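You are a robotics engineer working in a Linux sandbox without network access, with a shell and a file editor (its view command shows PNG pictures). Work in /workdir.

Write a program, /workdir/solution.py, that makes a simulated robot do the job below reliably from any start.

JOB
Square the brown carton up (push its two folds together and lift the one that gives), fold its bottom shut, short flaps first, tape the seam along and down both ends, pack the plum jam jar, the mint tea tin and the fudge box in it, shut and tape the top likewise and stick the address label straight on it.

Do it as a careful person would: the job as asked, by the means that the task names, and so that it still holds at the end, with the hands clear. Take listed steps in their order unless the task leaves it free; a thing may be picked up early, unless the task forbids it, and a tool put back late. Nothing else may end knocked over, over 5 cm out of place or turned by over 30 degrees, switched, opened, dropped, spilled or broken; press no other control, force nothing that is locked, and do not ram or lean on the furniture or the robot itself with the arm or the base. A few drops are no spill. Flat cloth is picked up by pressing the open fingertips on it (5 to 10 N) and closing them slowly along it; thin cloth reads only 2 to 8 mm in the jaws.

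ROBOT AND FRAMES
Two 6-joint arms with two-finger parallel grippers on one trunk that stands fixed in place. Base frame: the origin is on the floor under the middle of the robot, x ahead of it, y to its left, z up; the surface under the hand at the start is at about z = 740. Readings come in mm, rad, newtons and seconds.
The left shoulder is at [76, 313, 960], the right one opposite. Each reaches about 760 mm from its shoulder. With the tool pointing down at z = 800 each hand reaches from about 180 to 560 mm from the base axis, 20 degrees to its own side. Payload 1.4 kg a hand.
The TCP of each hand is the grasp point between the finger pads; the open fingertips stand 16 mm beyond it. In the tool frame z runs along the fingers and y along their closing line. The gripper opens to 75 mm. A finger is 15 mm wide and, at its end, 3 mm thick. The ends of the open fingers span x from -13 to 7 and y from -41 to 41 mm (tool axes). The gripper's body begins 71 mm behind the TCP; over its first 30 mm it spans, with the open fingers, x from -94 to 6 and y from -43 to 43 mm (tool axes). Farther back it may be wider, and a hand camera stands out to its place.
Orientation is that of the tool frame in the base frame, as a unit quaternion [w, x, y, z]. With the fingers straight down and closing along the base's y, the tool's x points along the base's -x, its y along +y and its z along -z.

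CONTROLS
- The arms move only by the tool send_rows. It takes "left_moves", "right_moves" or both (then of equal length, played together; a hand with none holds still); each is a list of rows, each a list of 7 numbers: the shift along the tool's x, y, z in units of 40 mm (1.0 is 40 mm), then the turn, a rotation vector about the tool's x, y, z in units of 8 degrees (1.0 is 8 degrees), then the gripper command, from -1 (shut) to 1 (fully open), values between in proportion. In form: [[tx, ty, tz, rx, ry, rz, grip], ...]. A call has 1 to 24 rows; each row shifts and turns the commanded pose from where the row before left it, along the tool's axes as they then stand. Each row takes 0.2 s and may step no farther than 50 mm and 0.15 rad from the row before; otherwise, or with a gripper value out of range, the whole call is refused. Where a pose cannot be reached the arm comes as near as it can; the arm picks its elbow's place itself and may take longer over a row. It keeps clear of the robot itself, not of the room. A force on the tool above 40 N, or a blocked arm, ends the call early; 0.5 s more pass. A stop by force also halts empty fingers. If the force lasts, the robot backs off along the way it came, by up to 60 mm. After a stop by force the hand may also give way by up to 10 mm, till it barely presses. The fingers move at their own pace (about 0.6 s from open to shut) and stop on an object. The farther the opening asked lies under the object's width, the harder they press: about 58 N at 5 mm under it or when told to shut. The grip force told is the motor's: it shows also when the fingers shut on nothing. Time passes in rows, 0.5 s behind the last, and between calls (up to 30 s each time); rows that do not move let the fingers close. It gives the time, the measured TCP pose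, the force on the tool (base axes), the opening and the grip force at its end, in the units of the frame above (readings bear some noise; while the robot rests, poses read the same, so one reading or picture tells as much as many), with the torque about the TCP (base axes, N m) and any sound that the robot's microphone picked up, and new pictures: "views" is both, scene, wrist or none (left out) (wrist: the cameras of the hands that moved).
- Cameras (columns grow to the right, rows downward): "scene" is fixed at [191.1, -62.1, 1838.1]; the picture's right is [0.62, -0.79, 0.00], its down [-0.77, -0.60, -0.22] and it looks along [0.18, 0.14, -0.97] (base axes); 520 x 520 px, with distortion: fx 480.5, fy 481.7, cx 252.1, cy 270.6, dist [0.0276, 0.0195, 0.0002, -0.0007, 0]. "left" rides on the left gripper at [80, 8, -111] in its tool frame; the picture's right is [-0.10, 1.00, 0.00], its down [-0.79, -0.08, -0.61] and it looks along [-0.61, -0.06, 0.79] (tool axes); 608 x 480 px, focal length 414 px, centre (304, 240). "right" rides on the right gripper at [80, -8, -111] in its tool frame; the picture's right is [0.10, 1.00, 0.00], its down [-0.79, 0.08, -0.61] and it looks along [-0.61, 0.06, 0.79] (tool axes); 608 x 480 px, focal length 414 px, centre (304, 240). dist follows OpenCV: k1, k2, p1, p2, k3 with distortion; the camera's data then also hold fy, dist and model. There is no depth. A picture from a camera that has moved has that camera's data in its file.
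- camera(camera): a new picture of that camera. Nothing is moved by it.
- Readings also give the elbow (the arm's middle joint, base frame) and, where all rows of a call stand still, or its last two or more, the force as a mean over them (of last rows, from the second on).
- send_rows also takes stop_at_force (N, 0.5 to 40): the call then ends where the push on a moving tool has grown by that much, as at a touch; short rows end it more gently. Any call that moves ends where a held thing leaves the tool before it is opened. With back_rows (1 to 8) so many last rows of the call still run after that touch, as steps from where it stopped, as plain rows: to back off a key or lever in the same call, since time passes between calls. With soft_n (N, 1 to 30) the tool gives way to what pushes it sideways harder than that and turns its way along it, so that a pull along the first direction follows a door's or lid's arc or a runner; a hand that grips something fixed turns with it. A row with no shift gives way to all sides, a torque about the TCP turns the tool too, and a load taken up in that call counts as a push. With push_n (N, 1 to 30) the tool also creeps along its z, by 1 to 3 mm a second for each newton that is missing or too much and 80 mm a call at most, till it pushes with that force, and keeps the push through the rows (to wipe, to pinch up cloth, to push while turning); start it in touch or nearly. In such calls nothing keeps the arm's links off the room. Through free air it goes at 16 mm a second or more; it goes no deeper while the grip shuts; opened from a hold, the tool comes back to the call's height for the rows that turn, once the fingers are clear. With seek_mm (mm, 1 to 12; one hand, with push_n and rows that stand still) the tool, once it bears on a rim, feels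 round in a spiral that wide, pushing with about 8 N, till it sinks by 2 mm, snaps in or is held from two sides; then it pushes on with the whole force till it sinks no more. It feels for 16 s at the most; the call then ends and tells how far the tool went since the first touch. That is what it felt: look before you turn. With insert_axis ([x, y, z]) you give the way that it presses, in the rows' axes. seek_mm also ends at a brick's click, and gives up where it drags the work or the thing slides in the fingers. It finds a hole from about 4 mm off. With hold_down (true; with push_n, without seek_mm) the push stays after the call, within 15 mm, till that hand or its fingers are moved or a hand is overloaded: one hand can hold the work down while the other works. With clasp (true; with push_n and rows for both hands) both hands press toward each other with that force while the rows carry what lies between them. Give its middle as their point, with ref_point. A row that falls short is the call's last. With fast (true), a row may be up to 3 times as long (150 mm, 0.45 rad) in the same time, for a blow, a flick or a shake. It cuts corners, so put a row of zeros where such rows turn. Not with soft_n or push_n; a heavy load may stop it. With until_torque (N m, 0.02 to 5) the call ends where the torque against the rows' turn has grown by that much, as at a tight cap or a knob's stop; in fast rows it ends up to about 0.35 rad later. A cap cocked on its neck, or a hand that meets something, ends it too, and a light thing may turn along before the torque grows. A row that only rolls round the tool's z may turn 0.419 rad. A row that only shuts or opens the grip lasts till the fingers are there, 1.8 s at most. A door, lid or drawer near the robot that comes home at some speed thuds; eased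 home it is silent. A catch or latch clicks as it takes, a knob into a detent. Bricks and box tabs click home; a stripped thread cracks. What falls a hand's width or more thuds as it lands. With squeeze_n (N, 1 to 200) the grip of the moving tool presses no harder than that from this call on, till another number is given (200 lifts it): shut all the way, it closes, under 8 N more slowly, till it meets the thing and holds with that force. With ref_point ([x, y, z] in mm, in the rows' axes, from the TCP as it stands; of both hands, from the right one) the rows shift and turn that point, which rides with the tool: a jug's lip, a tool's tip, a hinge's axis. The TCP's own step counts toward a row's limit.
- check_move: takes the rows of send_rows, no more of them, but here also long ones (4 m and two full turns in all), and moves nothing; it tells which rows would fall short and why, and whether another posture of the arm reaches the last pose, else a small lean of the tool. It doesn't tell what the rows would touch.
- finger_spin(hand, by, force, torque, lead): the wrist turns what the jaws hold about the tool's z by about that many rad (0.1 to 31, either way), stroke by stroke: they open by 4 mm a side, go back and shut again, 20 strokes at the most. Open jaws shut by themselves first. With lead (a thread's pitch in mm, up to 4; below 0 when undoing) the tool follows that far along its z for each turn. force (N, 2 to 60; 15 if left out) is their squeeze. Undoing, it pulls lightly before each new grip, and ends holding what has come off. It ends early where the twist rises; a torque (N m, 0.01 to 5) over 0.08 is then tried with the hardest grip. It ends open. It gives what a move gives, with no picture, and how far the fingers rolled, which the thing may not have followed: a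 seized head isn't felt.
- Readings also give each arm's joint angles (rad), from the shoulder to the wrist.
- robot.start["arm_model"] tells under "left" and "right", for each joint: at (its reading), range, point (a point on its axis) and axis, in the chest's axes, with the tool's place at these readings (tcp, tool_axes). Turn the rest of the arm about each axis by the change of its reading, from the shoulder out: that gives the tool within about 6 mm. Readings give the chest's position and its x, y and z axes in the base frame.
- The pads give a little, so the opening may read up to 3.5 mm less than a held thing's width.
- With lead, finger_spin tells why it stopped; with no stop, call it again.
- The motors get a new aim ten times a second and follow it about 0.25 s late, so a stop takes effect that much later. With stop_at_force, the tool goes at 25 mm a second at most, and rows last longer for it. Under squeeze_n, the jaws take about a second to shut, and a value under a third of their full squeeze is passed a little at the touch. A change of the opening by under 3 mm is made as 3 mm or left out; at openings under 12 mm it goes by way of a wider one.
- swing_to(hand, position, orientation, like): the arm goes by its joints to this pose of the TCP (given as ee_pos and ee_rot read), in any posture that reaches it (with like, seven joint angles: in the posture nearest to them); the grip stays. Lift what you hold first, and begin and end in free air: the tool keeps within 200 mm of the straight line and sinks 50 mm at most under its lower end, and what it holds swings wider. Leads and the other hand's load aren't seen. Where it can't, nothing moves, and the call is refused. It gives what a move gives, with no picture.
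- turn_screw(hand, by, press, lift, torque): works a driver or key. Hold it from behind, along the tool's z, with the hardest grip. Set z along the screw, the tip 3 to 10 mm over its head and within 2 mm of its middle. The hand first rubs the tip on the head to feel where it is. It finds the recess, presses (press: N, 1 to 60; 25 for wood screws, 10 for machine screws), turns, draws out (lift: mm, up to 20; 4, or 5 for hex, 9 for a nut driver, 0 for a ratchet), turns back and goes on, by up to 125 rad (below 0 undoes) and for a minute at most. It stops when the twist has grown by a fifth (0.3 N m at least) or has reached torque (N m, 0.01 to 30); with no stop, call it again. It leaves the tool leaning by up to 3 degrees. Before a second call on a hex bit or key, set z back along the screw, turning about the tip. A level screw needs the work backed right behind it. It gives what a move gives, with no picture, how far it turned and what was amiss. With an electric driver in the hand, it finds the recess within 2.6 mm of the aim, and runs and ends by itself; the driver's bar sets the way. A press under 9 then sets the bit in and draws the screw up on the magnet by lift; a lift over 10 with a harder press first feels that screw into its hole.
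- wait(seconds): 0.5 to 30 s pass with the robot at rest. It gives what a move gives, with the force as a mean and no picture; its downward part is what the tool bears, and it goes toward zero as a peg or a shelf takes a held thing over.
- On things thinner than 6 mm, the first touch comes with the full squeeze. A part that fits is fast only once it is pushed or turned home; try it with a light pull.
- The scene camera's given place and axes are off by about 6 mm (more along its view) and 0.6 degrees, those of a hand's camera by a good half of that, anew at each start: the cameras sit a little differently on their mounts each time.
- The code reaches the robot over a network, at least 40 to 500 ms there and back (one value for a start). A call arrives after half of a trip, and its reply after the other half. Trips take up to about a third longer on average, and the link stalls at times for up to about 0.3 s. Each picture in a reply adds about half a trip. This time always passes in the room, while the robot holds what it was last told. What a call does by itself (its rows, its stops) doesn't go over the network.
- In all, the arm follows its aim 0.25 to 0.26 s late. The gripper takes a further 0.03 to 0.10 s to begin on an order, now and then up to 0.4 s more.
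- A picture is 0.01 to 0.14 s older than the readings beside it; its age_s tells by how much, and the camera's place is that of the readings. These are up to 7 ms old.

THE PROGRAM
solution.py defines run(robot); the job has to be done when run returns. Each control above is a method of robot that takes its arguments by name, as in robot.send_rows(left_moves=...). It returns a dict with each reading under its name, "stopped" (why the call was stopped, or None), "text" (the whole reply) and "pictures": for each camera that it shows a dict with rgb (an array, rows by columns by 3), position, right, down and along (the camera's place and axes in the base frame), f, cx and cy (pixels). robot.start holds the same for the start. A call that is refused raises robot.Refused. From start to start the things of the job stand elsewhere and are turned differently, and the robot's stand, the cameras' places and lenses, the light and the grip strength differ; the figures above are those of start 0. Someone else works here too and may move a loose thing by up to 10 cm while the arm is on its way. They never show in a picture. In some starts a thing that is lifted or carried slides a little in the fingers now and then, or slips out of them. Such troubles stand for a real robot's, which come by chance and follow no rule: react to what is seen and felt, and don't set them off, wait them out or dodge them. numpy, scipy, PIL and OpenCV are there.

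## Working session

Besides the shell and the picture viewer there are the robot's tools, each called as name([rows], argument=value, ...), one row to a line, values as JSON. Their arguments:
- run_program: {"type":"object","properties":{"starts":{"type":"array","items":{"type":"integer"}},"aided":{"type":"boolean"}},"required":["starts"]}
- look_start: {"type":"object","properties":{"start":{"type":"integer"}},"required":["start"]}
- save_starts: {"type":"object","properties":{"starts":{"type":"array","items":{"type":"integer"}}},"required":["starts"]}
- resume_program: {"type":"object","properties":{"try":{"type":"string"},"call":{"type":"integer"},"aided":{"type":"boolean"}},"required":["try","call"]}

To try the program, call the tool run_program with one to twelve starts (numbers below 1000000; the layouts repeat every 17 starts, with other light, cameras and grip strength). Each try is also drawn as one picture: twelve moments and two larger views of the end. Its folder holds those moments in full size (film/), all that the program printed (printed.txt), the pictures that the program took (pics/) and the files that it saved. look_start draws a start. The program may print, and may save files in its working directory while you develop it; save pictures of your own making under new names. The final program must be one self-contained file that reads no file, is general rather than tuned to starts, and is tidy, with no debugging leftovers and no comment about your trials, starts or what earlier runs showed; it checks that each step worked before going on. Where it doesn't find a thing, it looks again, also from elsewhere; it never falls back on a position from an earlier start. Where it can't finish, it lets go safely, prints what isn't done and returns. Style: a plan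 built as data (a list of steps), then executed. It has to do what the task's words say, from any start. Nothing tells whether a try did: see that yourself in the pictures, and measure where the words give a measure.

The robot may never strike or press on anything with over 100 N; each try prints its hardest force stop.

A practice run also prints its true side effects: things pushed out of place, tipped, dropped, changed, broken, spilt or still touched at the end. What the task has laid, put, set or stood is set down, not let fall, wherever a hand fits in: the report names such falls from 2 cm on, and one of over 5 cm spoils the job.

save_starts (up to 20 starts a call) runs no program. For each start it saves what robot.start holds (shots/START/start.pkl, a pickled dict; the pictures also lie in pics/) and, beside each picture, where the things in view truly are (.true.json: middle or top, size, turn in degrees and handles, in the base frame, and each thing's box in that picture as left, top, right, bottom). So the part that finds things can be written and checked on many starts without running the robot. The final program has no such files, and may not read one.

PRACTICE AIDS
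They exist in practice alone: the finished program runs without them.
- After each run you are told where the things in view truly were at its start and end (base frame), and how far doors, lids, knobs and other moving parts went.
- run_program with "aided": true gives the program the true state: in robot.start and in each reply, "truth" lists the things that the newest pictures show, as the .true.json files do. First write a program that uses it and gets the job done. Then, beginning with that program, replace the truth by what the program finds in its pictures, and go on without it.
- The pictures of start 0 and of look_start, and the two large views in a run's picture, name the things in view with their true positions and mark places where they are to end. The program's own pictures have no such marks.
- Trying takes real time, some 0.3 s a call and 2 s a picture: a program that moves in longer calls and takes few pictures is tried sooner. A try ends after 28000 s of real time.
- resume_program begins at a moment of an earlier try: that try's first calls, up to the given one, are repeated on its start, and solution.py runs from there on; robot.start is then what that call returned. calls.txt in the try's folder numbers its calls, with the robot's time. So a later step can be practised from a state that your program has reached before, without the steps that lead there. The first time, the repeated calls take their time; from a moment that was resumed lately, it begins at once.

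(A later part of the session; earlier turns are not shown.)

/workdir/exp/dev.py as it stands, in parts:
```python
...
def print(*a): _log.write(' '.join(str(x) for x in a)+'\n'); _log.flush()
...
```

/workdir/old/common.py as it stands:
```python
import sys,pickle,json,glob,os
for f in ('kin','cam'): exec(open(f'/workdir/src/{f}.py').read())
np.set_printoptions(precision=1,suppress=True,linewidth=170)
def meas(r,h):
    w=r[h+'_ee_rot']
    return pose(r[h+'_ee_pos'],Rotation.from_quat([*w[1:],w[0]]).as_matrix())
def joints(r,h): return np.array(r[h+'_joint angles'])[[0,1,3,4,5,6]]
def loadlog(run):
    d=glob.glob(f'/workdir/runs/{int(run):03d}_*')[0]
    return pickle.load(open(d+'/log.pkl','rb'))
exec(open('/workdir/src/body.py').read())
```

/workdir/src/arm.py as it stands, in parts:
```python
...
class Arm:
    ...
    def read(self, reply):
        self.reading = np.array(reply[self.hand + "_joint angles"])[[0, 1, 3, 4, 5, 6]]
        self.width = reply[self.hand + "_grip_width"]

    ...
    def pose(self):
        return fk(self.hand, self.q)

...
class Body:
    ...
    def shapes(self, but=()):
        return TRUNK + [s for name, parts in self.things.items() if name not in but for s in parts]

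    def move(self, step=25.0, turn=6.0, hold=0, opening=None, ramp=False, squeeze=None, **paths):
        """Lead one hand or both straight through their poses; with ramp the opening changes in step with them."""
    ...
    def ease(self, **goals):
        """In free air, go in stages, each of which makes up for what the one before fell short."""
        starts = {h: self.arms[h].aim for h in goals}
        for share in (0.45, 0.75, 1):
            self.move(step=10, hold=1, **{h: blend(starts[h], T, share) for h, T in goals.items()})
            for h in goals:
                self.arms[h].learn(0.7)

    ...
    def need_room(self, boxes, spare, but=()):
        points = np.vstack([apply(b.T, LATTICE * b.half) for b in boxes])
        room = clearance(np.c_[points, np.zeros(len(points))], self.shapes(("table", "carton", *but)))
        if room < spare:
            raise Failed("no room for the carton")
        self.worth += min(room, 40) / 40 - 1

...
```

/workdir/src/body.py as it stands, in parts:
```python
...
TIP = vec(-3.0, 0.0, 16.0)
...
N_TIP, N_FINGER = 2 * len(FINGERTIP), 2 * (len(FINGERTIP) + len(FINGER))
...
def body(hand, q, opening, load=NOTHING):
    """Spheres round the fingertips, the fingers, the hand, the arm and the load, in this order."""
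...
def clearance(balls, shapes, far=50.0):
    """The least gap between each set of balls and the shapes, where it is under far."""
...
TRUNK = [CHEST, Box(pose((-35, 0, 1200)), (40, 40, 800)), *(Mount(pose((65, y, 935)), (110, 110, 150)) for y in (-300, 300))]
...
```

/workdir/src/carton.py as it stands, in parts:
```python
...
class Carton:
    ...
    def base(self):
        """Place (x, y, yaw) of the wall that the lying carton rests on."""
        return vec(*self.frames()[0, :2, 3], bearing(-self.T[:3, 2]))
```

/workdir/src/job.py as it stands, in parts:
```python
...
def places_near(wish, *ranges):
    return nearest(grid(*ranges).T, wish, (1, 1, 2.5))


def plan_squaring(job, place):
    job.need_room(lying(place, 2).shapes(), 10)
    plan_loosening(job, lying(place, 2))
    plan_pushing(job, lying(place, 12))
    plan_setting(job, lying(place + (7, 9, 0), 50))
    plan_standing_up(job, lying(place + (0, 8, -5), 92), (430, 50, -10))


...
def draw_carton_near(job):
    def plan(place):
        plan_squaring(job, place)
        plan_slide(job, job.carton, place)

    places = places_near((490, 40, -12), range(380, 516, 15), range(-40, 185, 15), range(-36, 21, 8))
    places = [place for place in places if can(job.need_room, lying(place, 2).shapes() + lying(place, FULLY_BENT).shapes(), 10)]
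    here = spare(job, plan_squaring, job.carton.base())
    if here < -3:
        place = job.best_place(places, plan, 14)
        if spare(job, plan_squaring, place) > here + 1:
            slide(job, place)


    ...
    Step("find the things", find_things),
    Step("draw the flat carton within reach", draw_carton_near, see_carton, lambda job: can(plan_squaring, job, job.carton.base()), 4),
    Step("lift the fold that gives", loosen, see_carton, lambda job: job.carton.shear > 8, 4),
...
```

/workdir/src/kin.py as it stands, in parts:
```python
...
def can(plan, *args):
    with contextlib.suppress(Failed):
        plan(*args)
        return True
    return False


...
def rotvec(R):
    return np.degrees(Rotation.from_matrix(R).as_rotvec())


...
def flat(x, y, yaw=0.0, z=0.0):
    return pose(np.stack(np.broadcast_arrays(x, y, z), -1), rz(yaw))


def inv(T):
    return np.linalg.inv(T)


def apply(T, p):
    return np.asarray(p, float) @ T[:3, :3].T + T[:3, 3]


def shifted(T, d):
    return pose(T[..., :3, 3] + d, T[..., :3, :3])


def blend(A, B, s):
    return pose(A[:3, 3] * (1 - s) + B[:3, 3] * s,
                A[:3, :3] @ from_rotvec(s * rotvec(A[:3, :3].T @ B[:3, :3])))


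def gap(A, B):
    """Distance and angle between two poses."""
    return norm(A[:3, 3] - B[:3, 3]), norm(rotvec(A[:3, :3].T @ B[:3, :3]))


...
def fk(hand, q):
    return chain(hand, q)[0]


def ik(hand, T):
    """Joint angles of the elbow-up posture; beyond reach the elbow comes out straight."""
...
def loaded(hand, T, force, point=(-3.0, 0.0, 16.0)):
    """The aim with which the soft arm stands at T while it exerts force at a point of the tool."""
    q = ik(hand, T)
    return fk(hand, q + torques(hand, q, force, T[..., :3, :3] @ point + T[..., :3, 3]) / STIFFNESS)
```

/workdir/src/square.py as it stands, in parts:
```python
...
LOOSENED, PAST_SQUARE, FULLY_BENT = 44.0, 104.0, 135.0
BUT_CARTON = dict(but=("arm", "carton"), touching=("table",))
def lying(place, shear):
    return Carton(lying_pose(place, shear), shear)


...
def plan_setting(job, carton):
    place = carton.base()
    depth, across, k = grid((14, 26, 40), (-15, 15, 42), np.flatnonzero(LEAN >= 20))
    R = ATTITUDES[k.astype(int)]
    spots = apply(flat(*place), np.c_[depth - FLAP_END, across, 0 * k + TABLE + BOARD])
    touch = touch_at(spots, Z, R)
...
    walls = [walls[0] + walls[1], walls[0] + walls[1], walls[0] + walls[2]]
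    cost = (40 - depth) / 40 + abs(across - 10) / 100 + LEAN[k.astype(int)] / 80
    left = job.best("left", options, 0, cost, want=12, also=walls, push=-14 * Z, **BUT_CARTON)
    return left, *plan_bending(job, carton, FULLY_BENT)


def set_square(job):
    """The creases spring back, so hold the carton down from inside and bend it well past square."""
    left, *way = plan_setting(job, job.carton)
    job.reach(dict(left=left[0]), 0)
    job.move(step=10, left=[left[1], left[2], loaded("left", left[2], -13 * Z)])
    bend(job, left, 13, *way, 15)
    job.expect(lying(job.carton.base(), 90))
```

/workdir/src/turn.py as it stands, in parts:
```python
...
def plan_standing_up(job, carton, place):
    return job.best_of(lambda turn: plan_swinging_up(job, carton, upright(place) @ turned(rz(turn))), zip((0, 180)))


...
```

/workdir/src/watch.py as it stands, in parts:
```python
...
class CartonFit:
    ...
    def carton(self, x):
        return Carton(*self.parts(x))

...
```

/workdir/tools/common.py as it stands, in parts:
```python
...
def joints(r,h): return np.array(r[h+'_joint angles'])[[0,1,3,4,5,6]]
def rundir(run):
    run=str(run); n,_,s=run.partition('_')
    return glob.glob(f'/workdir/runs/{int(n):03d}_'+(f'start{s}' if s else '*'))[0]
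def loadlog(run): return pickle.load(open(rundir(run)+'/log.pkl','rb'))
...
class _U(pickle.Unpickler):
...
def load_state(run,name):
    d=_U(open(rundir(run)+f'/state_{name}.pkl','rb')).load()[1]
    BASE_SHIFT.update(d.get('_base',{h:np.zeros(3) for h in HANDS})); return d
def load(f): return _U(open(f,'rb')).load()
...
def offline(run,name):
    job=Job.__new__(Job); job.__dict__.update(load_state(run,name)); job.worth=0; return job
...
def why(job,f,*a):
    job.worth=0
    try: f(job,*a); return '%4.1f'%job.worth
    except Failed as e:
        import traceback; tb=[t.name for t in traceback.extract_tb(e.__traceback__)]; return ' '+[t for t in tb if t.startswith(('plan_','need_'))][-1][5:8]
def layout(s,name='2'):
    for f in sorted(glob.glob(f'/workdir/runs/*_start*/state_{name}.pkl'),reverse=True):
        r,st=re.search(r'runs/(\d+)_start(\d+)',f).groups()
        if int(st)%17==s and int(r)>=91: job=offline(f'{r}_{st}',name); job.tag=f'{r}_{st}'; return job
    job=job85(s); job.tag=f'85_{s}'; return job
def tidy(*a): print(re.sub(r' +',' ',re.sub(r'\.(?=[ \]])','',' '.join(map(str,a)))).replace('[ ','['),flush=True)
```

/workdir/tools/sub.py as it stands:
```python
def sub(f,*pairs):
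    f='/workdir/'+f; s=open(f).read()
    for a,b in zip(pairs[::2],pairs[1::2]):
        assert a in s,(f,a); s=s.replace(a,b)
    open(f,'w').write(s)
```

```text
truly, at the end (base frame, mm): brown carton middle [464.0, 143.0, 792.0], turned -12.0 degrees; address label middle [537.0, -268.0, 815.0], turned -85.0 degrees; blue tape gun middle [345.0, -421.0, 769.0], turned 35.0 degrees; brown carton left top flap middle [376.0, 84.0, 839.0], turned to 90.0 degrees (shut 90.0, open 0.0); brown carton front top flap middle [456.0, 106.0, 843.0], turned to 90.3 degrees (shut 90.0, open 0.0); brown carton left wall middle [339.0, 92.0, 792.0], turned to 89.6 degrees (shut 90.0, open 0.0); label feeder middle [563.0, -266.0, 777.0], turned -85.0 degrees; brown carton back top flap middle [440.0, 30.0, 843.0], turned to 90.3 degrees (shut 90.0, open 0.0); gift tray middle [561.0, 410.0, 746.0], turned -108.0 degrees
truly, parts that move: brown carton back bottom flap turns from 90 (shut) to 0 (open) degrees: 0 at the start, -5.4 to 90.3 on the way, 90 at the end; brown carton front bottom flap turns from 90 (shut) to 0 (open) degrees: 0 at the start, 0 to 90.3 on the way, 90 at the end; brown carton left bottom flap turns from 90 (shut) to 0 (open) degrees: 0 at the start, 0 to 109.3 on the way, 89.7 at the end; brown carton back wall turns from 90 (shut) to 0 (open) degrees: 178 at the start, 45 to 178 on the way, 90.4 at the end; brown carton left wall turns from 90 (shut) to 0 (open) degrees: 2 at the start, 2 to 135 on the way, 89.6 at the end; brown carton back top flap turns from 90 (shut) to 0 (open) degrees: 0 at the start, -10 to 90.3 on the way, 90.3 at the end; brown carton front top flap turns from 90 (shut) to 0 (open) degrees: 0 at the start, 0 to 90.3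 on the way, 90.3 at the end; brown carton left top flap turns from 90 (shut) to 0 (open) degrees: 0 at the start, -0.3 to 161.4 on the way, 90 at the end

start 146: the program ran to its end; ended at 1631 s after 752 calls; force stops 0; side effects: none; picture: runs/097_start146/film.png
truly, at the start (base frame, mm): brown carton middle [449.0, 54.0, 742.0], turned -93.0 degrees; plum jam jar middle [568.0, 406.0, 778.0], turned -66.0 degrees; brown carton inside top [404.0, 57.0, 818.0], turned -93.0 degrees; mint tea tin middle [611.0, 310.0, 779.0], turned -66.0 degrees; fudge box middle [513.0, 320.0, 764.0], turned -64.0 degrees; address label middle [485.0, -311.0, 815.0], turned -96.0 degrees; brown carton back bottom flap middle [352.0, -91.0, 751.0], turned to 0.0 degrees (shut 90.0, open 0.0); brown carton front bottom flap middle [360.0, 59.0, 742.0], turned to 0.0 degrees (shut 90.0, open 0.0); brown carton left bottom flap middle [366.0, 94.0, 748.0], turned to 0.0 degrees (shut 90.0, open 0.0); brown carton back wall middle [441.0, -95.0, 751.0], turned to 178.0 degrees (shut 90.0, open 0.0); brown carton left wall middle [451.0, 89.0, 748.0], turned to 2.0 degrees (shut 90.0, open 0.0); brown carton back top flap middle [530.0, -100.0, 751.0], turned to 0.0 degrees (shut 90.0, open 0.0); brown carton front top flap middle [538.0, 50.0, 742.0], turned to 0.0 degrees (shut 90.0, open 0.0); brown carton left top flap middle [536.0, 85.0, 748.0], turned to 0.0 degrees (shut 90.0, open 0.0); label feeder middle [511.0, -314.0, 777.0], turned -96.0 degrees
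truly, at the end (base frame, mm): brown carton middle [471.0, 120.0, 792.0], turned -21.0 degrees; address label middle [434.0, 24.0, 845.0], turned -111.0 degrees; brown carton left top flap middle [375.0, 74.0, 839.0], turned to 90.0 degrees (shut 90.0, open 0.0); brown carton back top flap middle [430.0, 12.0, 843.0], turned to 90.3 degrees (shut 90.0, open 0.0); brown carton left wall middle [339.0, 87.0, 792.0], turned to 89.9 degrees (shut 90.0, open 0.0); brown carton front top flap middle [457.0, 84.0, 843.0], turned to 90.3 degrees (shut 90.0, open 0.0); brown carton back wall middle [417.0, -24.0, 792.0], turned to 90.1 degrees (shut 90.0, open 0.0); brown carton right top flap middle [513.0, 22.0, 839.0], turned to 90.0 degrees (shut 90.0, open 0.0); brown carton back bottom flap middle [430.0, 12.0, 742.0], turned to 90.0 degrees (shut 90.0, open 0.0); brown carton right wall middle [548.0, 9.0, 792.0], turned to 89.9 degrees (shut 90.0, open 0.0); label feeder middle [511.0, -314.0, 777.0], turned -96.0 degrees; gift tray middle [554.0, 339.0, 746.0], turned -66.0 degrees
truly, parts that move: brown carton back bottom flap turns from 90 (shut) to 0 (open) degrees: 0 at the start, -5.1 to 90.3 on the way, 90 at the end; brown carton front bottom flap turns from 90 (shut) to 0 (open) degrees: 0 at the start, 0 to 90.3 on the way, 90 at the end; brown carton left bottom flap turns from 90 (shut) to 0 (open) degrees: 0 at the start, 0 to 105.5 on the way, 89.7 at the end; brown carton back wall turns from 90 (shut) to 0 (open) degrees: 178 at the start, 45 to 178 on the way, 90.1 at the end; brown carton left wall turns from 90 (shut) to 0 (open) degrees: 2 at the start, 2 to 135 on the way, 89.9 at the end; brown carton back top flap turns from 90 (shut) to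 0 (open) degrees: 0 at the start, -12.4 to 90.3 on the way, 90.3 at the end; brown carton front top flap turns from 90 (shut) to 0 (open) degrees: 0 at the start, -0.9 to 90.3 on the way, 90.3 at the end; brown carton left top flap turns from 90 (shut) to 0 (open) degrees: 0 at the start, -0.7 to 156.6 on the way, 90 at the end

start 148: the program ran to its end; ended at 322 s after 119 calls; force stops 0; side effects: none; picture: runs/097_start148/film.png
truly, at the start (base frame, mm): brown carton middle [477.0, 86.0, 742.0], turned -82.0 degrees; plum jam jar middle [600.0, 461.0, 778.0], turned -44.0 degrees; mint tea tin middle [676.0, 388.0, 779.0], turned -44.0 degrees; fudge box middle [581.0, 362.0, 764.0], turned -42.0 degrees; address label middle [524.0, -250.0, 815.0], turned -97.0 degrees; brown carton back bottom flap middle [409.0, -75.0, 751.0], turned to 0.0 degrees (shut 90.0, open 0.0); brown carton front bottom flap middle [389.0, 74.0, 742.0], turned to 0.0 degrees (shut 90.0, open 0.0); brown carton left bottom flap middle [388.0, 109.0, 748.0], turned to 0.0 degrees (shut 90.0, open 0.0); brown carton back wall middle [497.0, -63.0, 751.0], turned to 178.0 degrees (shut 90.0, open 0.0); brown carton left wall middle [472.0, 121.0, 748.0], turned to 2.0 degrees (shut 90.0, open 0.0); brown carton back top flap middle [585.0, -51.0, 751.0], turned to 0.0 degrees (shut 90.0, open 0.0); brown carton front top flap middle [565.0, 98.0, 742.0], turned to 0.0 degrees (shut 90.0, open 0.0); brown carton left top flap middle [557.0, 132.0, 748.0], turned to 0.0 degrees (shut 90.0, open 0.0); label feeder middle [550.0, -254.0, 777.0], turned -97.0 degrees
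truly, at the end (base frame, mm): plum jam jar middle [600.0, 461.0, 778.0], turned -44.0 degrees; brown carton inside top [428.0, 82.0, 818.0], turned -98.0 degrees; mint tea tin middle [676.0, 388.0, 779.0], turned -44.0 degrees; fudge box middle [581.0, 362.0, 764.0], turned -42.0 degrees; address label middle [524.0, -251.0, 815.0], turned -97.0 degrees; blue tape gun middle [494.0, -422.0, 769.0], turned 2.0 degrees; label feeder middle [550.0, -254.0, 777.0], turned -97.0 degrees; brown carton left bottom flap middle [392.0, 122.0, 748.0], turned to 0.0 degrees (shut 90.0, open 0.0); brown carton right bottom flap middle [363.0, -96.0, 744.0], turned to -0.1 degrees (shut 90.0, open 0.0); brown carton right wall middle [448.0, -107.0, 744.0], turned to 2.0 degrees (shut 90.0, open 0.0); brown carton front bottom flap middle [384.0, 88.0, 742.0], turned to 0.0 degrees (shut 90.0, open 0.0); brown carton back bottom flap middle [364.0, -61.0, 751.0], turned to 0.5 degrees (shut 90.0, open 0.0)
truly, parts that move: brown carton back bottom flap turns from 90 (shut) to 0 (open) degrees: 0 at the start, 0 to 0.5 on the way, 0.5 at the end; brown carton front bottom flap turns from 90 (shut) to 0 (open) degrees: 0 at the start, 0 to 0 on the way, 0 at the end; brown carton left bottom flap turns from 90 (shut) to 0 (open) degrees: 0 at the start, 0 to 0 on the way, 0 at the end; brown carton back wall turns from 90 (shut) to 0 (open) degrees: 178 at the start, 178 to 178 on the way, 178 at the end; brown carton left wall turns from 90 (shut) to 0 (open) degrees: 2 at the start, 2 to 2 on the way, 2 at the end; brown carton back top flap turns from 90 (shut) to 0 (open) degrees: 0 at the start, 0 to 0 on the way, 0 at the end; brown carton front top flap turns from 90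 (shut) to 0 (open) degrees: 0 at the start, 0 to 0 on the way, 0 at the end; brown carton left top flap turns from 90 (shut) to 0 (open) degrees: 0 at the start, 0 to 0 on the way, 0 at the end

start 150: the program ran to its end; ended at 437 s after 171 calls; force stops 0; side effects: none; picture: runs/097_start150/film.png
truly, at the start (base frame, mm): brown carton middle [319.0, 164.0, 742.0], turned -99.0 degrees; plum jam jar middle [442.0, 366.0, 778.0], turned 87.0 degrees; brown carton inside top [275.0, 171.0, 818.0], turned -99.0 degrees; mint tea tin middle [449.0, 470.0, 779.0], turned 87.0 degrees; fudge box middle [531.0, 415.0, 764.0], turned 89.0 degrees; address label middle [461.0, -262.0, 815.0], turned -76.0 degrees; brown carton back wall middle [295.0, 16.0, 751.0], turned to 178.0 degrees (shut 90.0, open 0.0); brown carton back bottom flap middle [207.0, 30.0, 751.0], turned to 0.0 degrees (shut 90.0, open 0.0); brown carton back top flap middle [383.0, 2.0, 751.0], turned to 0.0 degrees (shut 90.0, open 0.0); brown carton front bottom flap middle [231.0, 178.0, 742.0], turned to 0.0 degrees (shut 90.0, open 0.0); brown carton left wall middle [324.0, 199.0, 748.0], turned to 2.0 degrees (shut 90.0, open 0.0); gift tray middle [486.0, 418.0, 746.0], turned 87.0 degrees; brown carton left bottom flap middle [240.0, 212.0, 748.0], turned to 0.0 degrees (shut 90.0, open 0.0); brown carton front top flap middle [406.0, 150.0, 742.0], turned to 0.0 degrees (shut 90.0, open 0.0); brown carton left top flap middle [408.0, 185.0, 748.0], turned to 0.0 degrees (shut 90.0, open 0.0); label feeder middle [486.0, -255.0, 777.0], turned -76.0 degrees
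truly, at the end (base frame, mm): brown carton middle [429.0, 185.0, 742.0], turned -116.0 degrees; plum jam jar middle [442.0, 366.0, 778.0], turned 87.0 degrees; brown carton inside top [389.0, 205.0, 819.0], turned -116.0 degrees; mint tea tin middle [449.0, 470.0, 779.0], turned 87.0 degrees; fudge box middle [531.0, 415.0, 764.0], turned 89.0 degrees; address label middle [461.0, -262.0, 815.0], turned -76.0 degrees; brown carton left bottom flap middle [369.0, 255.0, 757.0], turned to 0.4 degrees (shut 90.0, open 0.0); blue tape gun middle [362.0, -456.0, 769.0], turned -10.0 degrees; brown carton front bottom flap middle [350.0, 224.0, 742.0], turned to -0.0 degrees (shut 90.0, open 0.0); brown carton left wall middle [445.0, 218.0, 757.0], turned to 8.7 degrees (shut 90.0, open 0.0); label feeder middle [486.0, -255.0, 777.0], turned -76.0 degrees; gift tray middle [486.0, 418.0, 746.0], turned 87.0 degrees; brown carton back bottom flap middle [284.0, 92.0, 768.0], turned to 0.5 degrees (shut 90.0, open 0.0); brown carton left top flap middle [521.0, 180.0, 757.0], turned to 0.1 degrees (shut 90.0, open 0.0); brown carton back wall middle [364.0, 52.0, 768.0], turned to 171.3 degrees (shut 90.0, open 0.0); brown carton right bottom flap middle [271.0, 57.0, 753.0], turned to -0.1 degrees (shut 90.0, open 0.0)
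truly, parts that move: brown carton back wall turns from 90 (shut) to 0 (open) degrees: 178 at the start, 77.4 to 178 on the way, 171.3 at the end; brown carton back bottom flap turns from 90 (shut) to 0 (open) degrees: 0 at the start, 0 to 2.6 on the way, 0.5 at the end; brown carton back top flap turns from 90 (shut) to 0 (open) degrees: 0 at the start, 0 to 0 on the way, 0 at the end; brown carton front bottom flap turns from 90 (shut) to 0 (open) degrees: 0 at the start, 0 to 2 on the way, -0 at the end; brown carton left wall turns from 90 (shut) to 0 (open) degrees: 2 at the start, 2 to 102.6 on the way, 8.7 at the end; brown carton left bottom flap turns from 90 (shut) to 0 (open) degrees: 0 at the start, 0 to 0.4 on the way, 0.4 at the end; brown carton front top flap turns from 90 (shut) to 0 (open) degrees: 0 at the start, 0 to 1 on the way, 0.3 at the end; brown carton left top flap turns from 90 (shut) to 0 (open) degrees: 0 at the start, 0 to 2.3 on the way, 0.1 at the end

start 151: the program ran to its end; ended at 339 s after 137 calls; force stops 0; side effects: none; picture: runs/097_start151/film.png
truly, at the start (base frame, mm): brown carton middle [354.0, 110.0, 742.0], turned -110.0 degrees; plum jam jar middle [383.0, 449.0, 778.0], turned -59.0 degrees; brown carton inside top [312.0, 126.0, 818.0], turned -110.0 degrees; mint tea tin middle [438.0, 359.0, 779.0], turned -59.0 degrees; fudge box middle [339.0, 357.0, 764.0], turned -57.0 degrees; address label middle [405.0, -262.0, 815.0], turned -97.0 degrees; brown carton back bottom flap middle [219.0, 0.0, 751.0], turned to 0.0 degrees (shut 90.0, open 0.0); brown carton back wall middle [303.0, -31.0, 751.0], turned to 178.0 degrees (shut 90.0, open 0.0); gift tray middle [377.0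, 381.0, 746.0], turned -59.0 degrees; brown carton front bottom flap middle [270.0, 141.0, 742.0], turned to 0.0 degrees (shut 90.0, open 0.0); brown carton back top flap middle [386.0, -61.0, 751.0], turned to 0.0 degrees (shut 90.0, open 0.0); brown carton left bottom flap middle [286.0, 172.0, 748.0], turned to 0.0 degrees (shut 90.0, open 0.0); brown carton left wall middle [366.0, 143.0, 748.0], turned to 2.0 degrees (shut 90.0, open 0.0); brown carton front top flap middle [437.0, 80.0, 742.0], turned to 0.0 degrees (shut 90.0, open 0.0); brown carton left top flap middle [446.0, 114.0, 748.0], turned to 0.0 degrees (shut 90.0, open 0.0); label feeder middle [431.0, -265.0, 777.0], turned -97.0 degrees
truly, at the end (base frame, mm): brown carton middle [431.0, 116.0, 742.0], turned -130.0 degrees; plum jam jar middle [383.0, 449.0, 778.0], turned -59.0 degrees; brown carton inside top [396.0, 144.0, 818.0], turned -130.0 degrees; mint tea tin middle [438.0, 359.0, 779.0], turned -59.0 degrees; fudge box middle [339.0, 358.0, 764.0], turned -57.0 degrees; address label middle [405.0, -262.0, 815.0], turned -97.0 degrees; blue tape gun middle [313.0, -430.0, 769.0], turned -8.0 degrees; gift tray middle [377.0, 381.0, 746.0], turned -59.0 degrees; label feeder middle [431.0, -265.0, 777.0], turned -97.0 degrees; brown carton left bottom flap middle [389.0, 198.0, 758.0], turned to 0.0 degrees (shut 90.0, open 0.0); brown carton front bottom flap middle [362.0, 172.0, 742.0], turned to 0.2 degrees (shut 90.0, open 0.0); brown carton left wall middle [454.0, 144.0, 758.0], turned to 9.9 degrees (shut 90.0, open 0.0); brown carton back bottom flap middle [268.0, 58.0, 771.0], turned to 0.5 degrees (shut 90.0, open 0.0); brown carton right top flap middle [379.0, -81.0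, 755.0], turned to -0.0 degrees (shut 90.0, open 0.0); brown carton back top flap middle [405.0, -55.0, 771.0], turned to 0.0 degrees (shut 90.0, open 0.0)
truly, parts that move: brown carton back bottom flap turns from 90 (shut) to 0 (open) degrees: 0 at the start, 0 to 4.1 on the way, 0.5 at the end; brown carton back wall turns from 90 (shut) to 0 (open) degrees: 178 at the start, 75.2 to 178 on the way, 170.1 at the end; brown carton front bottom flap turns from 90 (shut) to 0 (open) degrees: 0 at the start, 0 to 1.3 on the way, 0.2 at the end; brown carton back top flap turns from 90 (shut) to 0 (open) degrees: 0 at the start, 0 to 0 on the way, 0 at the end; brown carton left bottom flap turns from 90 (shut) to 0 (open) degrees: 0 at the start, 0 to 0 on the way, 0 at the end; brown carton left wall turns from 90 (shut) to 0 (open) degrees: 2 at the start, 2 to 104.9 on the way, 9.9 at the end; brown carton front top flap turns from 90 (shut) to 0 (open) degrees: 0 at the start, -0.2 to 0.2 on the way, 0.2 at the end; brown carton left top flap turns from 90 (shut) to 0 (open) degrees: 0 at the start, 0 to 0 on the way, 0 at the end

start 152: the program ran to its end; ended at 928 s after 427 calls; force stops 0; side effects: none; picture: runs/097_start152/film.png
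truly, at the start (base frame, mm): plum jam jar middle [617.0, 356.0, 778.0], turned -118.0 degrees; brown carton inside top [406.0, -4.0, 818.0], turned -93.0 degrees; mint tea tin middle [567.0, 263.0, 779.0], turned -118.0 degrees; fudge box middle [516.0, 348.0, 764.0], turned -116.0 degrees; address label middle [460.0, -367.0, 815.0], turned -88.0 degrees; label feeder middle [486.0, -366.0, 777.0], turned -88.0 degrees; blue tape gun middle [449.0, -531.0, 769.0], turned 4.0 degrees; brown carton right bottom flap middle [357.0, -187.0, 744.0], turned to -0.0 degrees (shut 90.0, open 0.0); brown carton back bottom flap middle [355.0, -152.0, 751.0], turned to 0.0 degrees (shut 90.0, open 0.0); brown carton right wall middle [442.0, -192.0, 744.0], turned to 2.0 degrees (shut 90.0, open 0.0); brown carton back wall middle [443.0, -156.0, 751.0], turned to 178.0 degrees (shut 90.0, open 0.0); gift tray middle [556.0, 326.0, 746.0], turned -118.0 degrees; brown carton back top flap middle [532.0, -160.0, 751.0], turned to 0.0 degrees (shut 90.0, open 0.0)
truly, at the end (base frame, mm): brown carton middle [463.0, 117.0, 792.0], turned -14.0 degrees; plum jam jar middle [617.0, 356.0, 778.0], turned -118.0 degrees; brown carton inside top [445.0, 43.0, 748.0], turned -14.0 degrees; mint tea tin middle [567.0, 263.0, 779.0], turned -118.0 degrees; fudge box middle [519.0, 353.0, 764.0], turned -116.0 degrees; address label middle [460.0, -367.0, 815.0], turned -88.0 degrees; brown carton left top flap middle [336.0, 68.0, 877.0], turned to 0.9 degrees (shut 90.0, open 0.0); brown carton front top flap middle [463.0, 117.0, 881.0], turned to 0.8 degrees (shut 90.0, open 0.0); label feeder middle [486.0, -366.0, 777.0], turned -88.0 degrees; blue tape gun middle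 [444.0, -533.0, 769.0], turned 4.0 degrees; brown carton back top flap middle [427.0, -31.0, 881.0], turned to 1.3 degrees (shut 90.0, open 0.0); brown carton left wall middle [336.0, 69.0, 792.0], turned to 90.0 degrees (shut 90.0, open 0.0); gift tray middle [556.0, 326.0, 746.0], turned -118.0 degrees
truly, parts that move: brown carton right bottom flap turns from 90 (shut) to 0 (open) degrees: -0 at the start, -0.5 to 164.1 on the way, 90 at the end; brown carton back bottom flap turns from 90 (shut) to 0 (open) degrees: 0 at the start, -4 to 90.3 on the way, 90.2 at the end; brown carton right wall turns from 90 (shut) to 0 (open) degrees: 2 at the start, 2 to 135 on the way, 90 at the end; brown carton back wall turns from 90 (shut) to 0 (open) degrees: 178 at the start, 45 to 178 on the way, 90 at the end; brown carton back top flap turns from 90 (shut) to 0 (open) degrees: 0 at the start, -1.9 to 1.4 on the way, 1.3 at the end; brown carton left bottom flap turns from 90 (shut) to 0 (open) degrees: 0 at the start, 0 to 104.6 on the way, 89.9 at the end; brown carton left wall turns from 90 (shut) to 0 (open) degrees: 2 at the start, 2 to 135 on the way, 90 at the end; brown carton left top flap turns from 90 (shut) to 0 (open) degrees: 0 at the start, 0 to 0.9 on the way, 0.9 at the end
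```

```bash
cd /workdir; cat > tools/t <<'E'
#!/bin/bash
# troubles of a run, short
cd /workdir; for d in runs/$(printf %03d $1)_*${2:-}; do echo "## ${d#*start} (L$((${d#*start}%17))) $(tail -1 $d/out.txt | cut -c1-70)"; awk '/^-- /{s=$2} /trouble|Error|STOP|NOTE|does not show/{l=$0; sub(/trouble as I [^:]*:/,"",l); sub(/stopped in row/,"",l); l=substr(l,1,95); if(l!=p && l!~/held thing left/ || s>17 && s!=22 && l!=p) print s":"l; p=l}' $d/out.txt | tr -s ' '; done
E
chmod +x tools/t; tools/t 97
```

```text
## 136 (L0) GAVE UP no room for the carton
5: no room for the carton
## 137 (L1) GAVE UP the arm fell short of its way
3: the fingertip missed the lower flap's rim
5: NOTE 191 left hand out of reach, approached as far as the arm can: row 15 (row 15: the arm wo
5: the arm fell short of its way
## 138 (L2)      549 see_near gun True [ 400.7 -538.3   47.6] err [5.7 2.7 1.6]
13: NOTE 316 heard: rip, rip, snap
17: no room or reach for the right hand
18: the fudge box is not to be found
## 140 (L4) DONE
13: NOTE 339 heard: snap
14: NOTE 355 right hand out of reach, approached as far as the arm can: row 1 (row 1: the arm can
20: NOTE 497 the left forearm leant on something, up to 4 N
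20: NOTE 498 the left forearm leant on something, up to 4 N
20: NOTE 499 the left forearm leant on something, up to 4 N
20: NOTE 500 the left forearm leant on something, up to 4 N
27: NOTE 650 heard: snap
## 141 (L5) GAVE UP it did not work
## 143 (L7) GAVE UP no room or reach for the hands
2: no room or reach for the hands
## 144 (L8) trouble as I put the tape gun back: no room or reach for the hands
13: NOTE 340 heard: snap
18: the fudge box met something on its way into the carton
20: the mint tea tin does not stay in its place
23: STOP 624 4 (right hand): the held thing left the tool; the commanded pose is now the measure
27: NOTE 739 heard: snap
27: the carton does not stand as it should
27: no room or reach for the hands
## 146 (L10) DONE
13: NOTE 317 heard: snap
17: no room or reach for the right hand
27: NOTE 674 heard: snap, rip, snap
## 148 (L12) GAVE UP it did not work
## 150 (L14) GAVE UP no room for the carton
5: no room for the carton
## 151 (L15) GAVE UP no room for the carton
5: NOTE 124 left hand out of reach, approached as far as the arm can: row 14 (row 14: the arm wo
5: the arm fell short of its way
5: NOTE 125 left hand out of reach, approached as far as the arm can: row 1 (row 1: the arm woul
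5: no room for the carton
## 152 (L16)      416 see_near gun True [ 361.4 -597.7   35.8] err [6.4 5.3 0.8]
13: NOTE 314 heard: snap
18: no room or reach for the left hand
```

```bash
cd /workdir; for s in 136 137 141 148; do echo "# $s"; grep -v "^== mark" runs/097_start$s/out.txt | sed -n '/^-- 3/,$p' | grep -v "^--" | cut -c1-110 | tr -s ' ' | head -9; done; grep -E "^(9[0-9]|1[0-9][0-9]) " runs/097_start141/trace.txt | grep -E "set_square|bend" | head -14
```

```text
# 136
 98 [435 -96 776] y-90 sh26 [0 0 0 0] | err 3 2° sh1 fl[ 0 0 -1 0]
 123 [444 -68 804] y-90 sh54 [0 0 0 0]
 144 [435 -80 784] y-90 sh33 [0 0 0 0]
trouble as I set the carton square: no room for the carton
trouble as I set the carton square: no room for the carton
GAVE UP no room for the carton
# 137
trouble as I lift the fold that gives: the fingertip missed the lower flap's rim
 93 [430 -10 746] y-90 sh2 [0 0 0 0]
 119 [439 -9 763] y-90 sh15 [0 0 0 0]
 144 [448 17 800] y-90 sh49 [0 0 0 0]
 167 [431 -8 756] y-90 sh9 [0 0 0 0]
 189 [434 -10 756] y-90 sh9 [0 0 0 0]
 NOTE 191 left hand out of reach, approached as far as the arm can: row 15 (row 15: the arm would meet the ro
trouble as I set the carton square: the arm fell short of its way
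 202 [420 17 756] y-90 sh9 [0 0 0 0]
# 141
 86 [458 31 763] y-90 sh15 [0 0 0 0]
 111 [456 61 804] y-90 sh53 [0 0 0 0]
 133 [430 76 758] y-90 sh11 [0 0 0 0]
 156 [432 74 758] y-90 sh11 [0 0 0 0]
 179 [433 73 757] y-90 sh11 [0 0 0 0]
GAVE UP it did not work
# 148
94 bend:1246 t190 r [ 442.4 -166.5 791.1] F[-0.1 0.1 -0.2] w0
95 bend:1246 t192 r [ 441.7 -166.6 776.6] F[-0.4 -0.1 0.4] w0
96 bend:1246 t193 r [ 440.7 -166.4 766. ] F[-0.2 -0. 0. ] w0
97 bend:1250 t198 l [444.6 220.1 744.8] F[-0.1 -3.2 -8.5] w0 r [441.7 -84.9 857.2] F[ 0.9 4.8 -3. ] w0
98 bend:1250 t203 l [444.2 220.7 744.2] F[ 0. -2.4 -8.8] w0 r [434.1 29. 875.6] F[ 1.2 3.5 -3.2] w0
99 bend:1252 t207 l [443.5 220.3 744.1] F[ 0. -2.3 -8.8] w0 r [433.9 30.2 876.2] F[ 1.2 3.5 -3.1] w0
100 bend:1254 t212 r [440. -89.4 855.7] F[ 0.6 -0.1 0.4] w0
101 bend:1254 t215 r [ 440.2 -135.6 873. ] F[ 0.2 -0.4 0.7] w0
102 bend:1255 t218 l [447.4 265.7 800. ] F[-0. -0.4 -0.4] w0
113 set_square:1296 t242 l [348.9 130.8 755.7] F[ 2. 0.4 -15.8] w0
115 bend:1246 t247 r [ 436.8 -108.7 874.3] F[ 0.1 -0. -0.2] w0
116 bend:1246 t248 r [ 436.3 -109.1 861.1] F[ 0. 0. -0.3] w0
117 bend:1246 t249 r [ 435.8 -109.7 849.3] F[0.2 0.3 0. ] w0
118 bend:1250 t255 l [349.3 128.6 756. ] F[ 2.7 -2.6 -16.6] w0 r [434.1 30. 882.6] F[-0.1 -0.2 -0.4] w0
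```

```bash
cd /workdir; cat > /tmp/a.py <<'E'
exec(open('/workdir/tools/common.py').read())
for s in eval(sys.argv[1]):
    job=offline(f'97_{s}','5'); c=job.carton; P=plan_setting(job,c)[0]; F=flat(*c.base())
    way=np.array([blend(P[0],P[1],a) for a in (0,.5)]+[P[1],P[2]]); B=body('left',ik('left',way),0)
    S=c.shapes(); k=[int(np.argmin([clearance(b[N_TIP:],[x]) if i not in(0,4) else 99 for i,x in enumerate(S)])) for b in B]
    n=load_state(f'97_{s}','5'); L=loadlog(f'97_{s}'); n0=_U(open(rundir(f'97_{s}')+'/state_5.pkl','rb')).load()[0]
    e=[x for x in L if x['n']>n0 and 'left_joint angles' in x['r']][:2]
    tidy(s,'tip',apply(inv(F)@P[2],TIP).round(),'z',(100*F[:3,:3].T@P[2][:3,2]).round(),'x',(100*F[:3,:3].T@P[2][:3,0]).round(),'cl',clearance(B[:,N_TIP:],c.shapes(but=(0,4))).round(),k,'at',[(apply(fk('left',joints(x['r'],'left')+job.arms['left'].offset),TIP)-apply(T,TIP)).round() for x,T in zip(e,P[::2])])
E
tools/par /tmp/a.py '[136,137,141,150,151,140,144,146,138,152]'; cat runs/097_start148/out.txt | grep -v "^==" | cut -c1-120 | tail -7;  cat runs/097_start143/out.txt | tail -6 | cut -c1-120
```

```text
136 tip [-113 15 747] z [64 -2 -77] x [29 93 22] cl [23 9 13 24] [6, 6, 6, 6] at [array([-1., 2., -0]), array([-4., -1., -3])]
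141 tip [-112 15 746] z [64 2 -77] x [11 99 11] cl [23 8 10 21] [6, 6, 6, 7] at [array([2., -3., 3]), array([3., -1., 8])]
151 tip [-100 15 747] z [64 -1 -77] x [21 96 17] cl [12 -4 3 17] [6, 6, 6, 6] at [array([3., -9., 4]), array([-3., -2., 2])]
144 tip [-112 42 747] z [70 32 -64] x [31 -94 -13] cl [18 13 12 16] [7, 7, 7, 7] at [array([99., -13., 153]), array([-19., -3., 52])]
138 tip [-112 15 747] z [64 -3 -77] x [24 96 17] cl [22 9 11 22] [7, 6, 6, 7] at [array([0., -1., -1]), array([-4., 4., -5])]
137 tip [-100 15 746] z [75 15 -64] x [24 -97 7] cl [16 11 11 17] [7, 6, 6, 7] at [array([144., 115., 112]), array([-16., 5., 51])]
150 tip [-112 42 749] z [52 38 -77] x [24 80 56] cl [10 -6 7 6] [6, 6, 6, 6] at [array([3., -2., 3]), array([-3., -1., 1])]
140 tip [-113 -15 749] z [54 36 -77] x [-1 91 41] cl [5 -3 9 5] [6, 6, 6, 5] at [array([1., 2., 0]), array([-4., 2., -6])]
146 tip [-113 15 747] z [63 -15 -77] x [47 86 22] cl [19 10 13 23] [7, 6, 6, 7] at [array([2., -1., 3]), array([-7., 4., -5])]
152 tip [-100 15 746] z [76 -11 -64] x [14 99 -0] cl [21 16 20 27] [6, 6, 7, 7] at [array([1., -2., -0]), array([-4., 0., -4])]
     60 [486 14 746] y-90 sh2 [0 0 0 0]
-- 2 draw the flat carton within reach
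     74 [471 2 746] y-90 sh2 [0 0 0 0]
     89 [467 4 746] y-90 sh2 [0 0 0 0]
     103 [462 5 746] y-90 sh2 [0 0 0 0]
     117 [462 5 746] y-90 sh2 [0 0 0 0]
GAVE UP it did not work
-- 2 draw the flat carton within reach
trouble as I draw the flat carton within reach: no room or reach for the hands
trouble as I draw the flat carton within reach: no room or reach for the hands
trouble as I draw the flat carton within reach: no room or reach for the hands
trouble as I draw the flat carton within reach: no room or reach for the hands
GAVE UP no room or reach for the hands
```

```bash
cd /workdir; python3 - <<'E'
exec(open('tools/sub.py').read())
sub('src/square.py','''    options = np.stack([shifted(touch, 35 * Z - 25 * R[:, :, 2]), shifted(touch, 15 * Z), touch], 1)
    walls = [lying(place, s).shapes(but=(0, 4)) for s in (carton.shear, 92, FULLY_BENT)]
    walls = [walls[0] + walls[1], walls[0] + walls[1], walls[0] + walls[2]]
''','''    options = shifted(touch[:, None] @ pose(np.outer((44, 22, 0, 0), -Z)), np.outer((12, 12, 12, 0), Z))
    now, square, bent = (lying(place, s).shapes(but=(0, 4)) for s in (carton.shear, 92, FULLY_BENT))
''','want=12, also=walls, push=-14 * Z, **BUT_CARTON)','want=18, avoid=[now + square] * 3 + [now + bent], push=-14 * Z, **BUT_CARTON)',
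'job.move(step=10, left=[left[1], left[2], loaded("left", left[2], -13 * Z)])','job.ease(left=left[1])\n    job.move(step=8, left=[*left[2:], loaded("left", left[-1], -13 * Z)])')
sub('src/job.py','job.need_room(lying(place, 2).shapes(), 10)\n    plan_loosening','job.need_room(lying(place, 2).shapes(), 3)\n    plan_loosening',
'lying(place, FULLY_BENT).shapes(), 10)]','lying(place, FULLY_BENT).shapes(), 16)]')
E
cat > /tmp/a.py <<'E'
exec(open('/workdir/tools/common.py').read())
def slide(job,p): job.goal=p
for s in eval(sys.argv[1]):
    job=layout(s)
    t=time.time(); job.goal=job.carton.base(); b=job.goal
    try: draw_carton_near(job)
    except Failed as e: print(e)
    p=job.goal; c=lying(p+(3,9,0),52)
    try:
        P=plan_setting(job,c)[0]; B=body('left',ik('left',P),0); o=[clearance(B,c.shapes(but=(0,4))).min().round(),clearance(B,TRUNK).min().round(),apply(inv(flat(*c.base()))@P[-1],TIP)[:2].round()]
    except Failed: o=[]
    tidy(s,b.round(),p.round(),''.join((why(job,plan_slide,job.carton,p),why(job,plan_loosening,lying(p,2)),why(job,plan_pushing,lying(p,12)),why(job,plan_setting,lying(p+(7,9,0),52)),why(job,plan_setting,lying(p+(-5,12,-2),52)),why(job,plan_bending,lying(p,52),135))),*o)
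E
tools/par /tmp/a.py '[0,1,2,3,4,5,6,7,8,9,10,12,14,15,16]'
```

```text
0 [375 6 -7] [470 -40 -36] -0.2-0.7-1.2-2.0-2.5-0.6 21.0 41.0 [-113 -15]
2 [461 70 20] [470 50 -4] -0.1-0.7-0.4-2.3-2.7-0.3 14.0 33.0 [-113 15]
4 [398 93 -2] [440 110 -4] 0.0-1.4-1.2-3.7 set-0.5 5.0 22.0 [-113 42]
6 [435 175 -6] [435 175 -6] 0.0-0.2-0.6-3.7 set-0.7 4.0 19.0 [-113 42]
8 [377 90 15] [470 65 -28] 0.0-0.1-0.5-1.8-2.2 0.0 17.0 21.0 [-100 15]
10 [445 53 -3] [485 50 -20] 0.0-0.4-0.5-2.0-2.5-0.2 18.0 30.0 [-112 -15]
14 [314 163 -9] [425 125 4] 0.0-2.0-0.6-3.5-4.0-0.5 6.0 20.0 [-113 -15]
16 [448 -5 -2] [485 20 -20] 0.0-0.6-0.3-2.0-2.1-0.2 18.0 32.0 [-112 -15]
1 [375 33 11] [455 80 -20] -0.2-0.1-0.2-3.4-3.5-0.3 9.0 29.0 [-112 15]
3 [464 23 -24] [464 23 -24] 0.0-0.1-0.5-3.0-3.2-0.7 10.0 45.0 [-112 15]
5 [453 103 -0] [485 65 -36] 0.0-0.2-0.7-1.4-1.5 0.0 19.0 50.0 [-112 15]
no room or reach for the hands
7 [522 80 21] [522 80 21] -0.3 loo ben-3.8-4.2-2.0 22.0 50.0 [-112 -15]
9 [353 100 -0] [455 125 -12] 0.0-1.2-0.2-3.5-3.8-0.5 9.0 36.0 [-112 15]
12 [476 88 8] [470 80 -28] 0.0-0.2-0.6-2.0-2.4 0.0 16.0 41.0 [-112 -15]
15 [353 111 -20] [440 80 -12] 0.0-3.1-1.4-4.1 set-0.4 3.0 27.0 [-112 42]
```

```bash
cd /workdir; cat > /tmp/a.py <<'E'
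exec(open('/workdir/tools/common.py').read())
for s in eval(sys.argv[1]):
    job=layout(s); tidy(s,job.tag,{k:v.round() for k,v in job.places.items() if k in('table','leaflet','tray','feeder','gun')})
    places = places_near((490, 40, -12), range(380, 516, 15), range(-40, 185, 15), range(-36, 21, 8))
    places = [place for place in places if can(job.need_room, lying(place, 2).shapes() + lying(place, FULLY_BENT).shapes(), 16)]
    print(len(places))
    for p in places[::max(len(places)//9,1)]:
        tidy(p,''.join((why(job,plan_slide,job.carton,p),why(job,plan_loosening,lying(p,2)),why(job,plan_pushing,lying(p,12)),why(job,plan_setting,lying(p+(7,9,0),52)),why(job,plan_standing_up,lying(p,92),(430,50,-10)))))
E
tools/par /tmp/a.py '[7]'
```

```text
7 097_143 {'table': array([719., -31., 0]), 'leaflet': array([905., -48., -15]), 'tray': array([505., 351., 57]), 'feeder': array([507., -249., -8]), 'gun': array([438., -444., -14])}
261
[470 35 -20] -0.3-0.1-1.0-2.2 sta
[485 35 -36] -0.5 tab-0.5-1.6 sta
[485 5 -36] -0.8 tab-0.9-1.5 sta
[425 -10 -12] -0.5 tab-1.2 set sta
[410 80 -4] -0.3 tab-0.7 set sta
[395 5 -12] -0.5 loo-0.2 set sta
[380 35 -12] -0.3 loo-0.2 set sta
[395 -25 -20] -0.5 loo-0.3 set sta
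[380 50 -36] -0.3 loo roo-3.7 sta
```

```bash
cd /workdir; cat tools/dry | head -60 | cut -c1-220; grep -n "def plan_squaring" -A7 src/job.py
```

```text
#!/usr/bin/env python3
# dry run of solution.py against a robot that goes where it is told
import os,sys,pickle,glob,numpy as np
if sys.argv[1]=='no': compile(open('/workdir/solution.py').read(),'s','exec'); sys.exit()
os.makedirs('/tmp/dry',exist_ok=True); os.chdir('/tmp/dry')
g={'__name__':'sol'}; exec(compile(open('/workdir/solution.py').read(),'solution.py','exec'),g)
class Fake:
    class Refused(Exception): pass
    def __init__(s):
        s.start=pickle.load(open(f'/workdir/shots/{sys.argv[1]}/start.pkl','rb')); s.truth=[]
        if g['RESUME']:
            n=g['load_state'](*g['RESUME'])[0]; print('resume',os.path.basename(g['_rundir'](g['RESUME'][0])),'call',n)
    def __getattr__(s,n):
        def f(**kw):
            r=dict(s.start); r['stopped']=None; r['text']=''
            for k,rows in kw.items():
                if k.endswith('_moves'):
                    a=np.array(rows); assert len(a)<=24
                    if np.linalg.norm(a[:,:3],axis=1).max()>1.25 or np.linalg.norm(a[:,3:6],axis=1).max()>1.07: print('row too long',np.linalg.norm(a[:,:3],axis=1).max(),np.linalg.norm(a[:,3:6],axis=1).max())
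            for h,a in J[0].arms.items():
                q=g['ik'](h,a.aim)-a.offset
                if n=='swing_to' and kw['hand']==h: q=np.delete(kw['like'],2)
                r[h+'_joint angles']=np.insert(q,2,0); r[h+'_grip_width']=a.opening
            return r
        return f
J=[]; m=g['main']
def main(job): J.append(job); m(job)
def grasp(s,hand,a,b,*r,**k): s.grip(hand,(a+b)/2); s.arms[hand].holds=True
g['Body'].grasp=grasp
g['main']=main; g['DRY']=True
g['run'](Fake())
L=open('out.txt').read().split('\n')
t=[i for i,l in enumerate(L) if 'Traceback' in l or l.startswith('  File')]
print('\n'.join([l for l in L if l.startswith('#')]+(L[t[0]:][-9:] if t else [])))
49:def plan_squaring(job, place):
50-    job.need_room(lying(place, 2).shapes(), 3)
51-    plan_loosening(job, lying(place, 2))
52-    plan_pushing(job, lying(place, 12))
53-    plan_setting(job, lying(place + (7, 9, 0), 50))
54-    plan_standing_up(job, lying(place + (0, 8, -5), 92), (430, 50, -10))
55-
56-
```

```bash
cd /workdir; python3 - <<'E'
exec(open('tools/sub.py').read())
sub('src/job.py','''    plan_setting(job, lying(place + (7, 9, 0), 50))
    plan_standing_up(job, lying(place + (0, 8, -5), 92), (430, 50, -10))
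''','''    for drift in drifts:
        plan_setting(job, lying(place + drift, 50))
    plan_standing_up(job, lying(place + (0, 8, -5), 92), (place[0], 50, -10))
''','def plan_squaring(job, place):','def plan_squaring(job, place, drifts=((6, 6, 0), (0, 10, -2))):',
'lambda job: can(plan_squaring, job, job.carton.base()), 4)','lambda job: can(plan_squaring, job, job.carton.base(), [(4, 7, 0)]), 4)',
'    if here < -3:\n','    if here < -5:\n')
E
cat > /tmp/a.py <<'E'
exec(open('/workdir/tools/common.py').read())
D=collections.defaultdict(list)
for f in sorted(glob.glob('runs/09[67]_*/data/*carton.pkl')):
    d=load(f); e,t=d['expected'],d['true']
    if t is None or gap(e.T,t.T)[1]>40: continue
    lie=abs(e.T[2,1])>.5
    x=t.base()-e.base() if lie else np.r_[(t.T-e.T)[:2,3],rotvec(t.T[:3,:3]@e.T[:3,:3].T)[2]]
    D[d['step']].append(np.r_[x,t.shear,t.flaps[:4]])
for k,v in D.items(): v=np.array(v); tidy(k[-34:],len(v),'mean',v[:,:3].mean(0).round(),'sd',v[:,:3].std(0).round(),'sh,fl',np.median(v[:,3:],0).round())
E
python3 /tmp/a.py
```

```text
find the things 22 mean [3 2 -1] sd [2 3 0] sh,fl [2 0 0 0 0]
draw the flat carton within reach 21 mean [7 1 3] sd [9 6 9] sh,fl [2 0 0 0 0]
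lift the fold that gives 29 mean [7 1 0] sd [3 5 1] sh,fl [14 0 -0 1 0]
push the folds together 19 mean [2 5 -1] sd [2 1 1] sh,fl [52 0 -1 2 0]
set the carton square 23 mean [1 7 -3] sd [8 14 7] sh,fl [92 0 -0 1 0]
stand the carton bottom up 13 mean [12 -3 0] sd [6 2 1] sh,fl [84 -1 0 0 -1]
fold the bottom's near short flap 13 mean [-1 -0 -1] sd [3 2 1] sh,fl [87 -2 0 0 55]
rease the bottom's near short flap 13 mean [-1 5 2] sd [1 4 2] sh,fl [87 -2 0 0 100]
fold the bottom's far short flap 13 mean [7 -2 0] sd [5 2 1] sh,fl [87 -1 55 0 86]
fold the bottom's first long flap 7 mean [-1 -0 -0] sd [2 5 1] sh,fl [88 -1 88 47 88]
fold the bottom's second long flap 7 mean [3 -2 -1] sd [3 17 1] sh,fl [90 43 87 46 87]
tape the bottom 7 mean [-1 1 -1] sd [1 1 1] sh,fl [90 90 90 90 90]
turn the carton on its end 7 mean [2 -0 -0] sd [4 2 3] sh,fl [90 90 90 90 90]
turn the carton open end up 7 mean [3 -2 1] sd [4 2 1] sh,fl [90 1 0 1 1]
pack the fudge box 18 mean [1 -1 0] sd [1 2 0] sh,fl [90 1 0 1 1]
pack the plum jam jar 3 mean [4 0 -0] sd [2 1 1] sh,fl [90 1 0 1 -0]
pack the mint tea tin 4 mean [3 -0 1] sd [1 1 1] sh,fl [90 1 -0 1 -0]
fold the top's near short flap 3 mean [2 0 0] sd [1 1 0] sh,fl [90 1 0 1 54]
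crease the top's near short flap 3 mean [6 -0 0] sd [1 1 0] sh,fl [90 1 0 1 84]
fold the top's far short flap 4 mean [3 0 0] sd [1 1 0] sh,fl [90 1 53 1 86]
fold the top's first long flap 5 mean [3 -0 0] sd [0 1 0] sh,fl [90 -1 86 42 86]
fold the top's second long flap 3 mean [3 3 -1] sd [0 2 1] sh,fl [90 41 86 46 86]
tape the top 2 mean [2 1 -0] sd [1 0 0] sh,fl [90 90 90 90 90]
take the hands away 2 mean [0 -1 0] sd [0 0 0] sh,fl [90 90 90 90 90]
```

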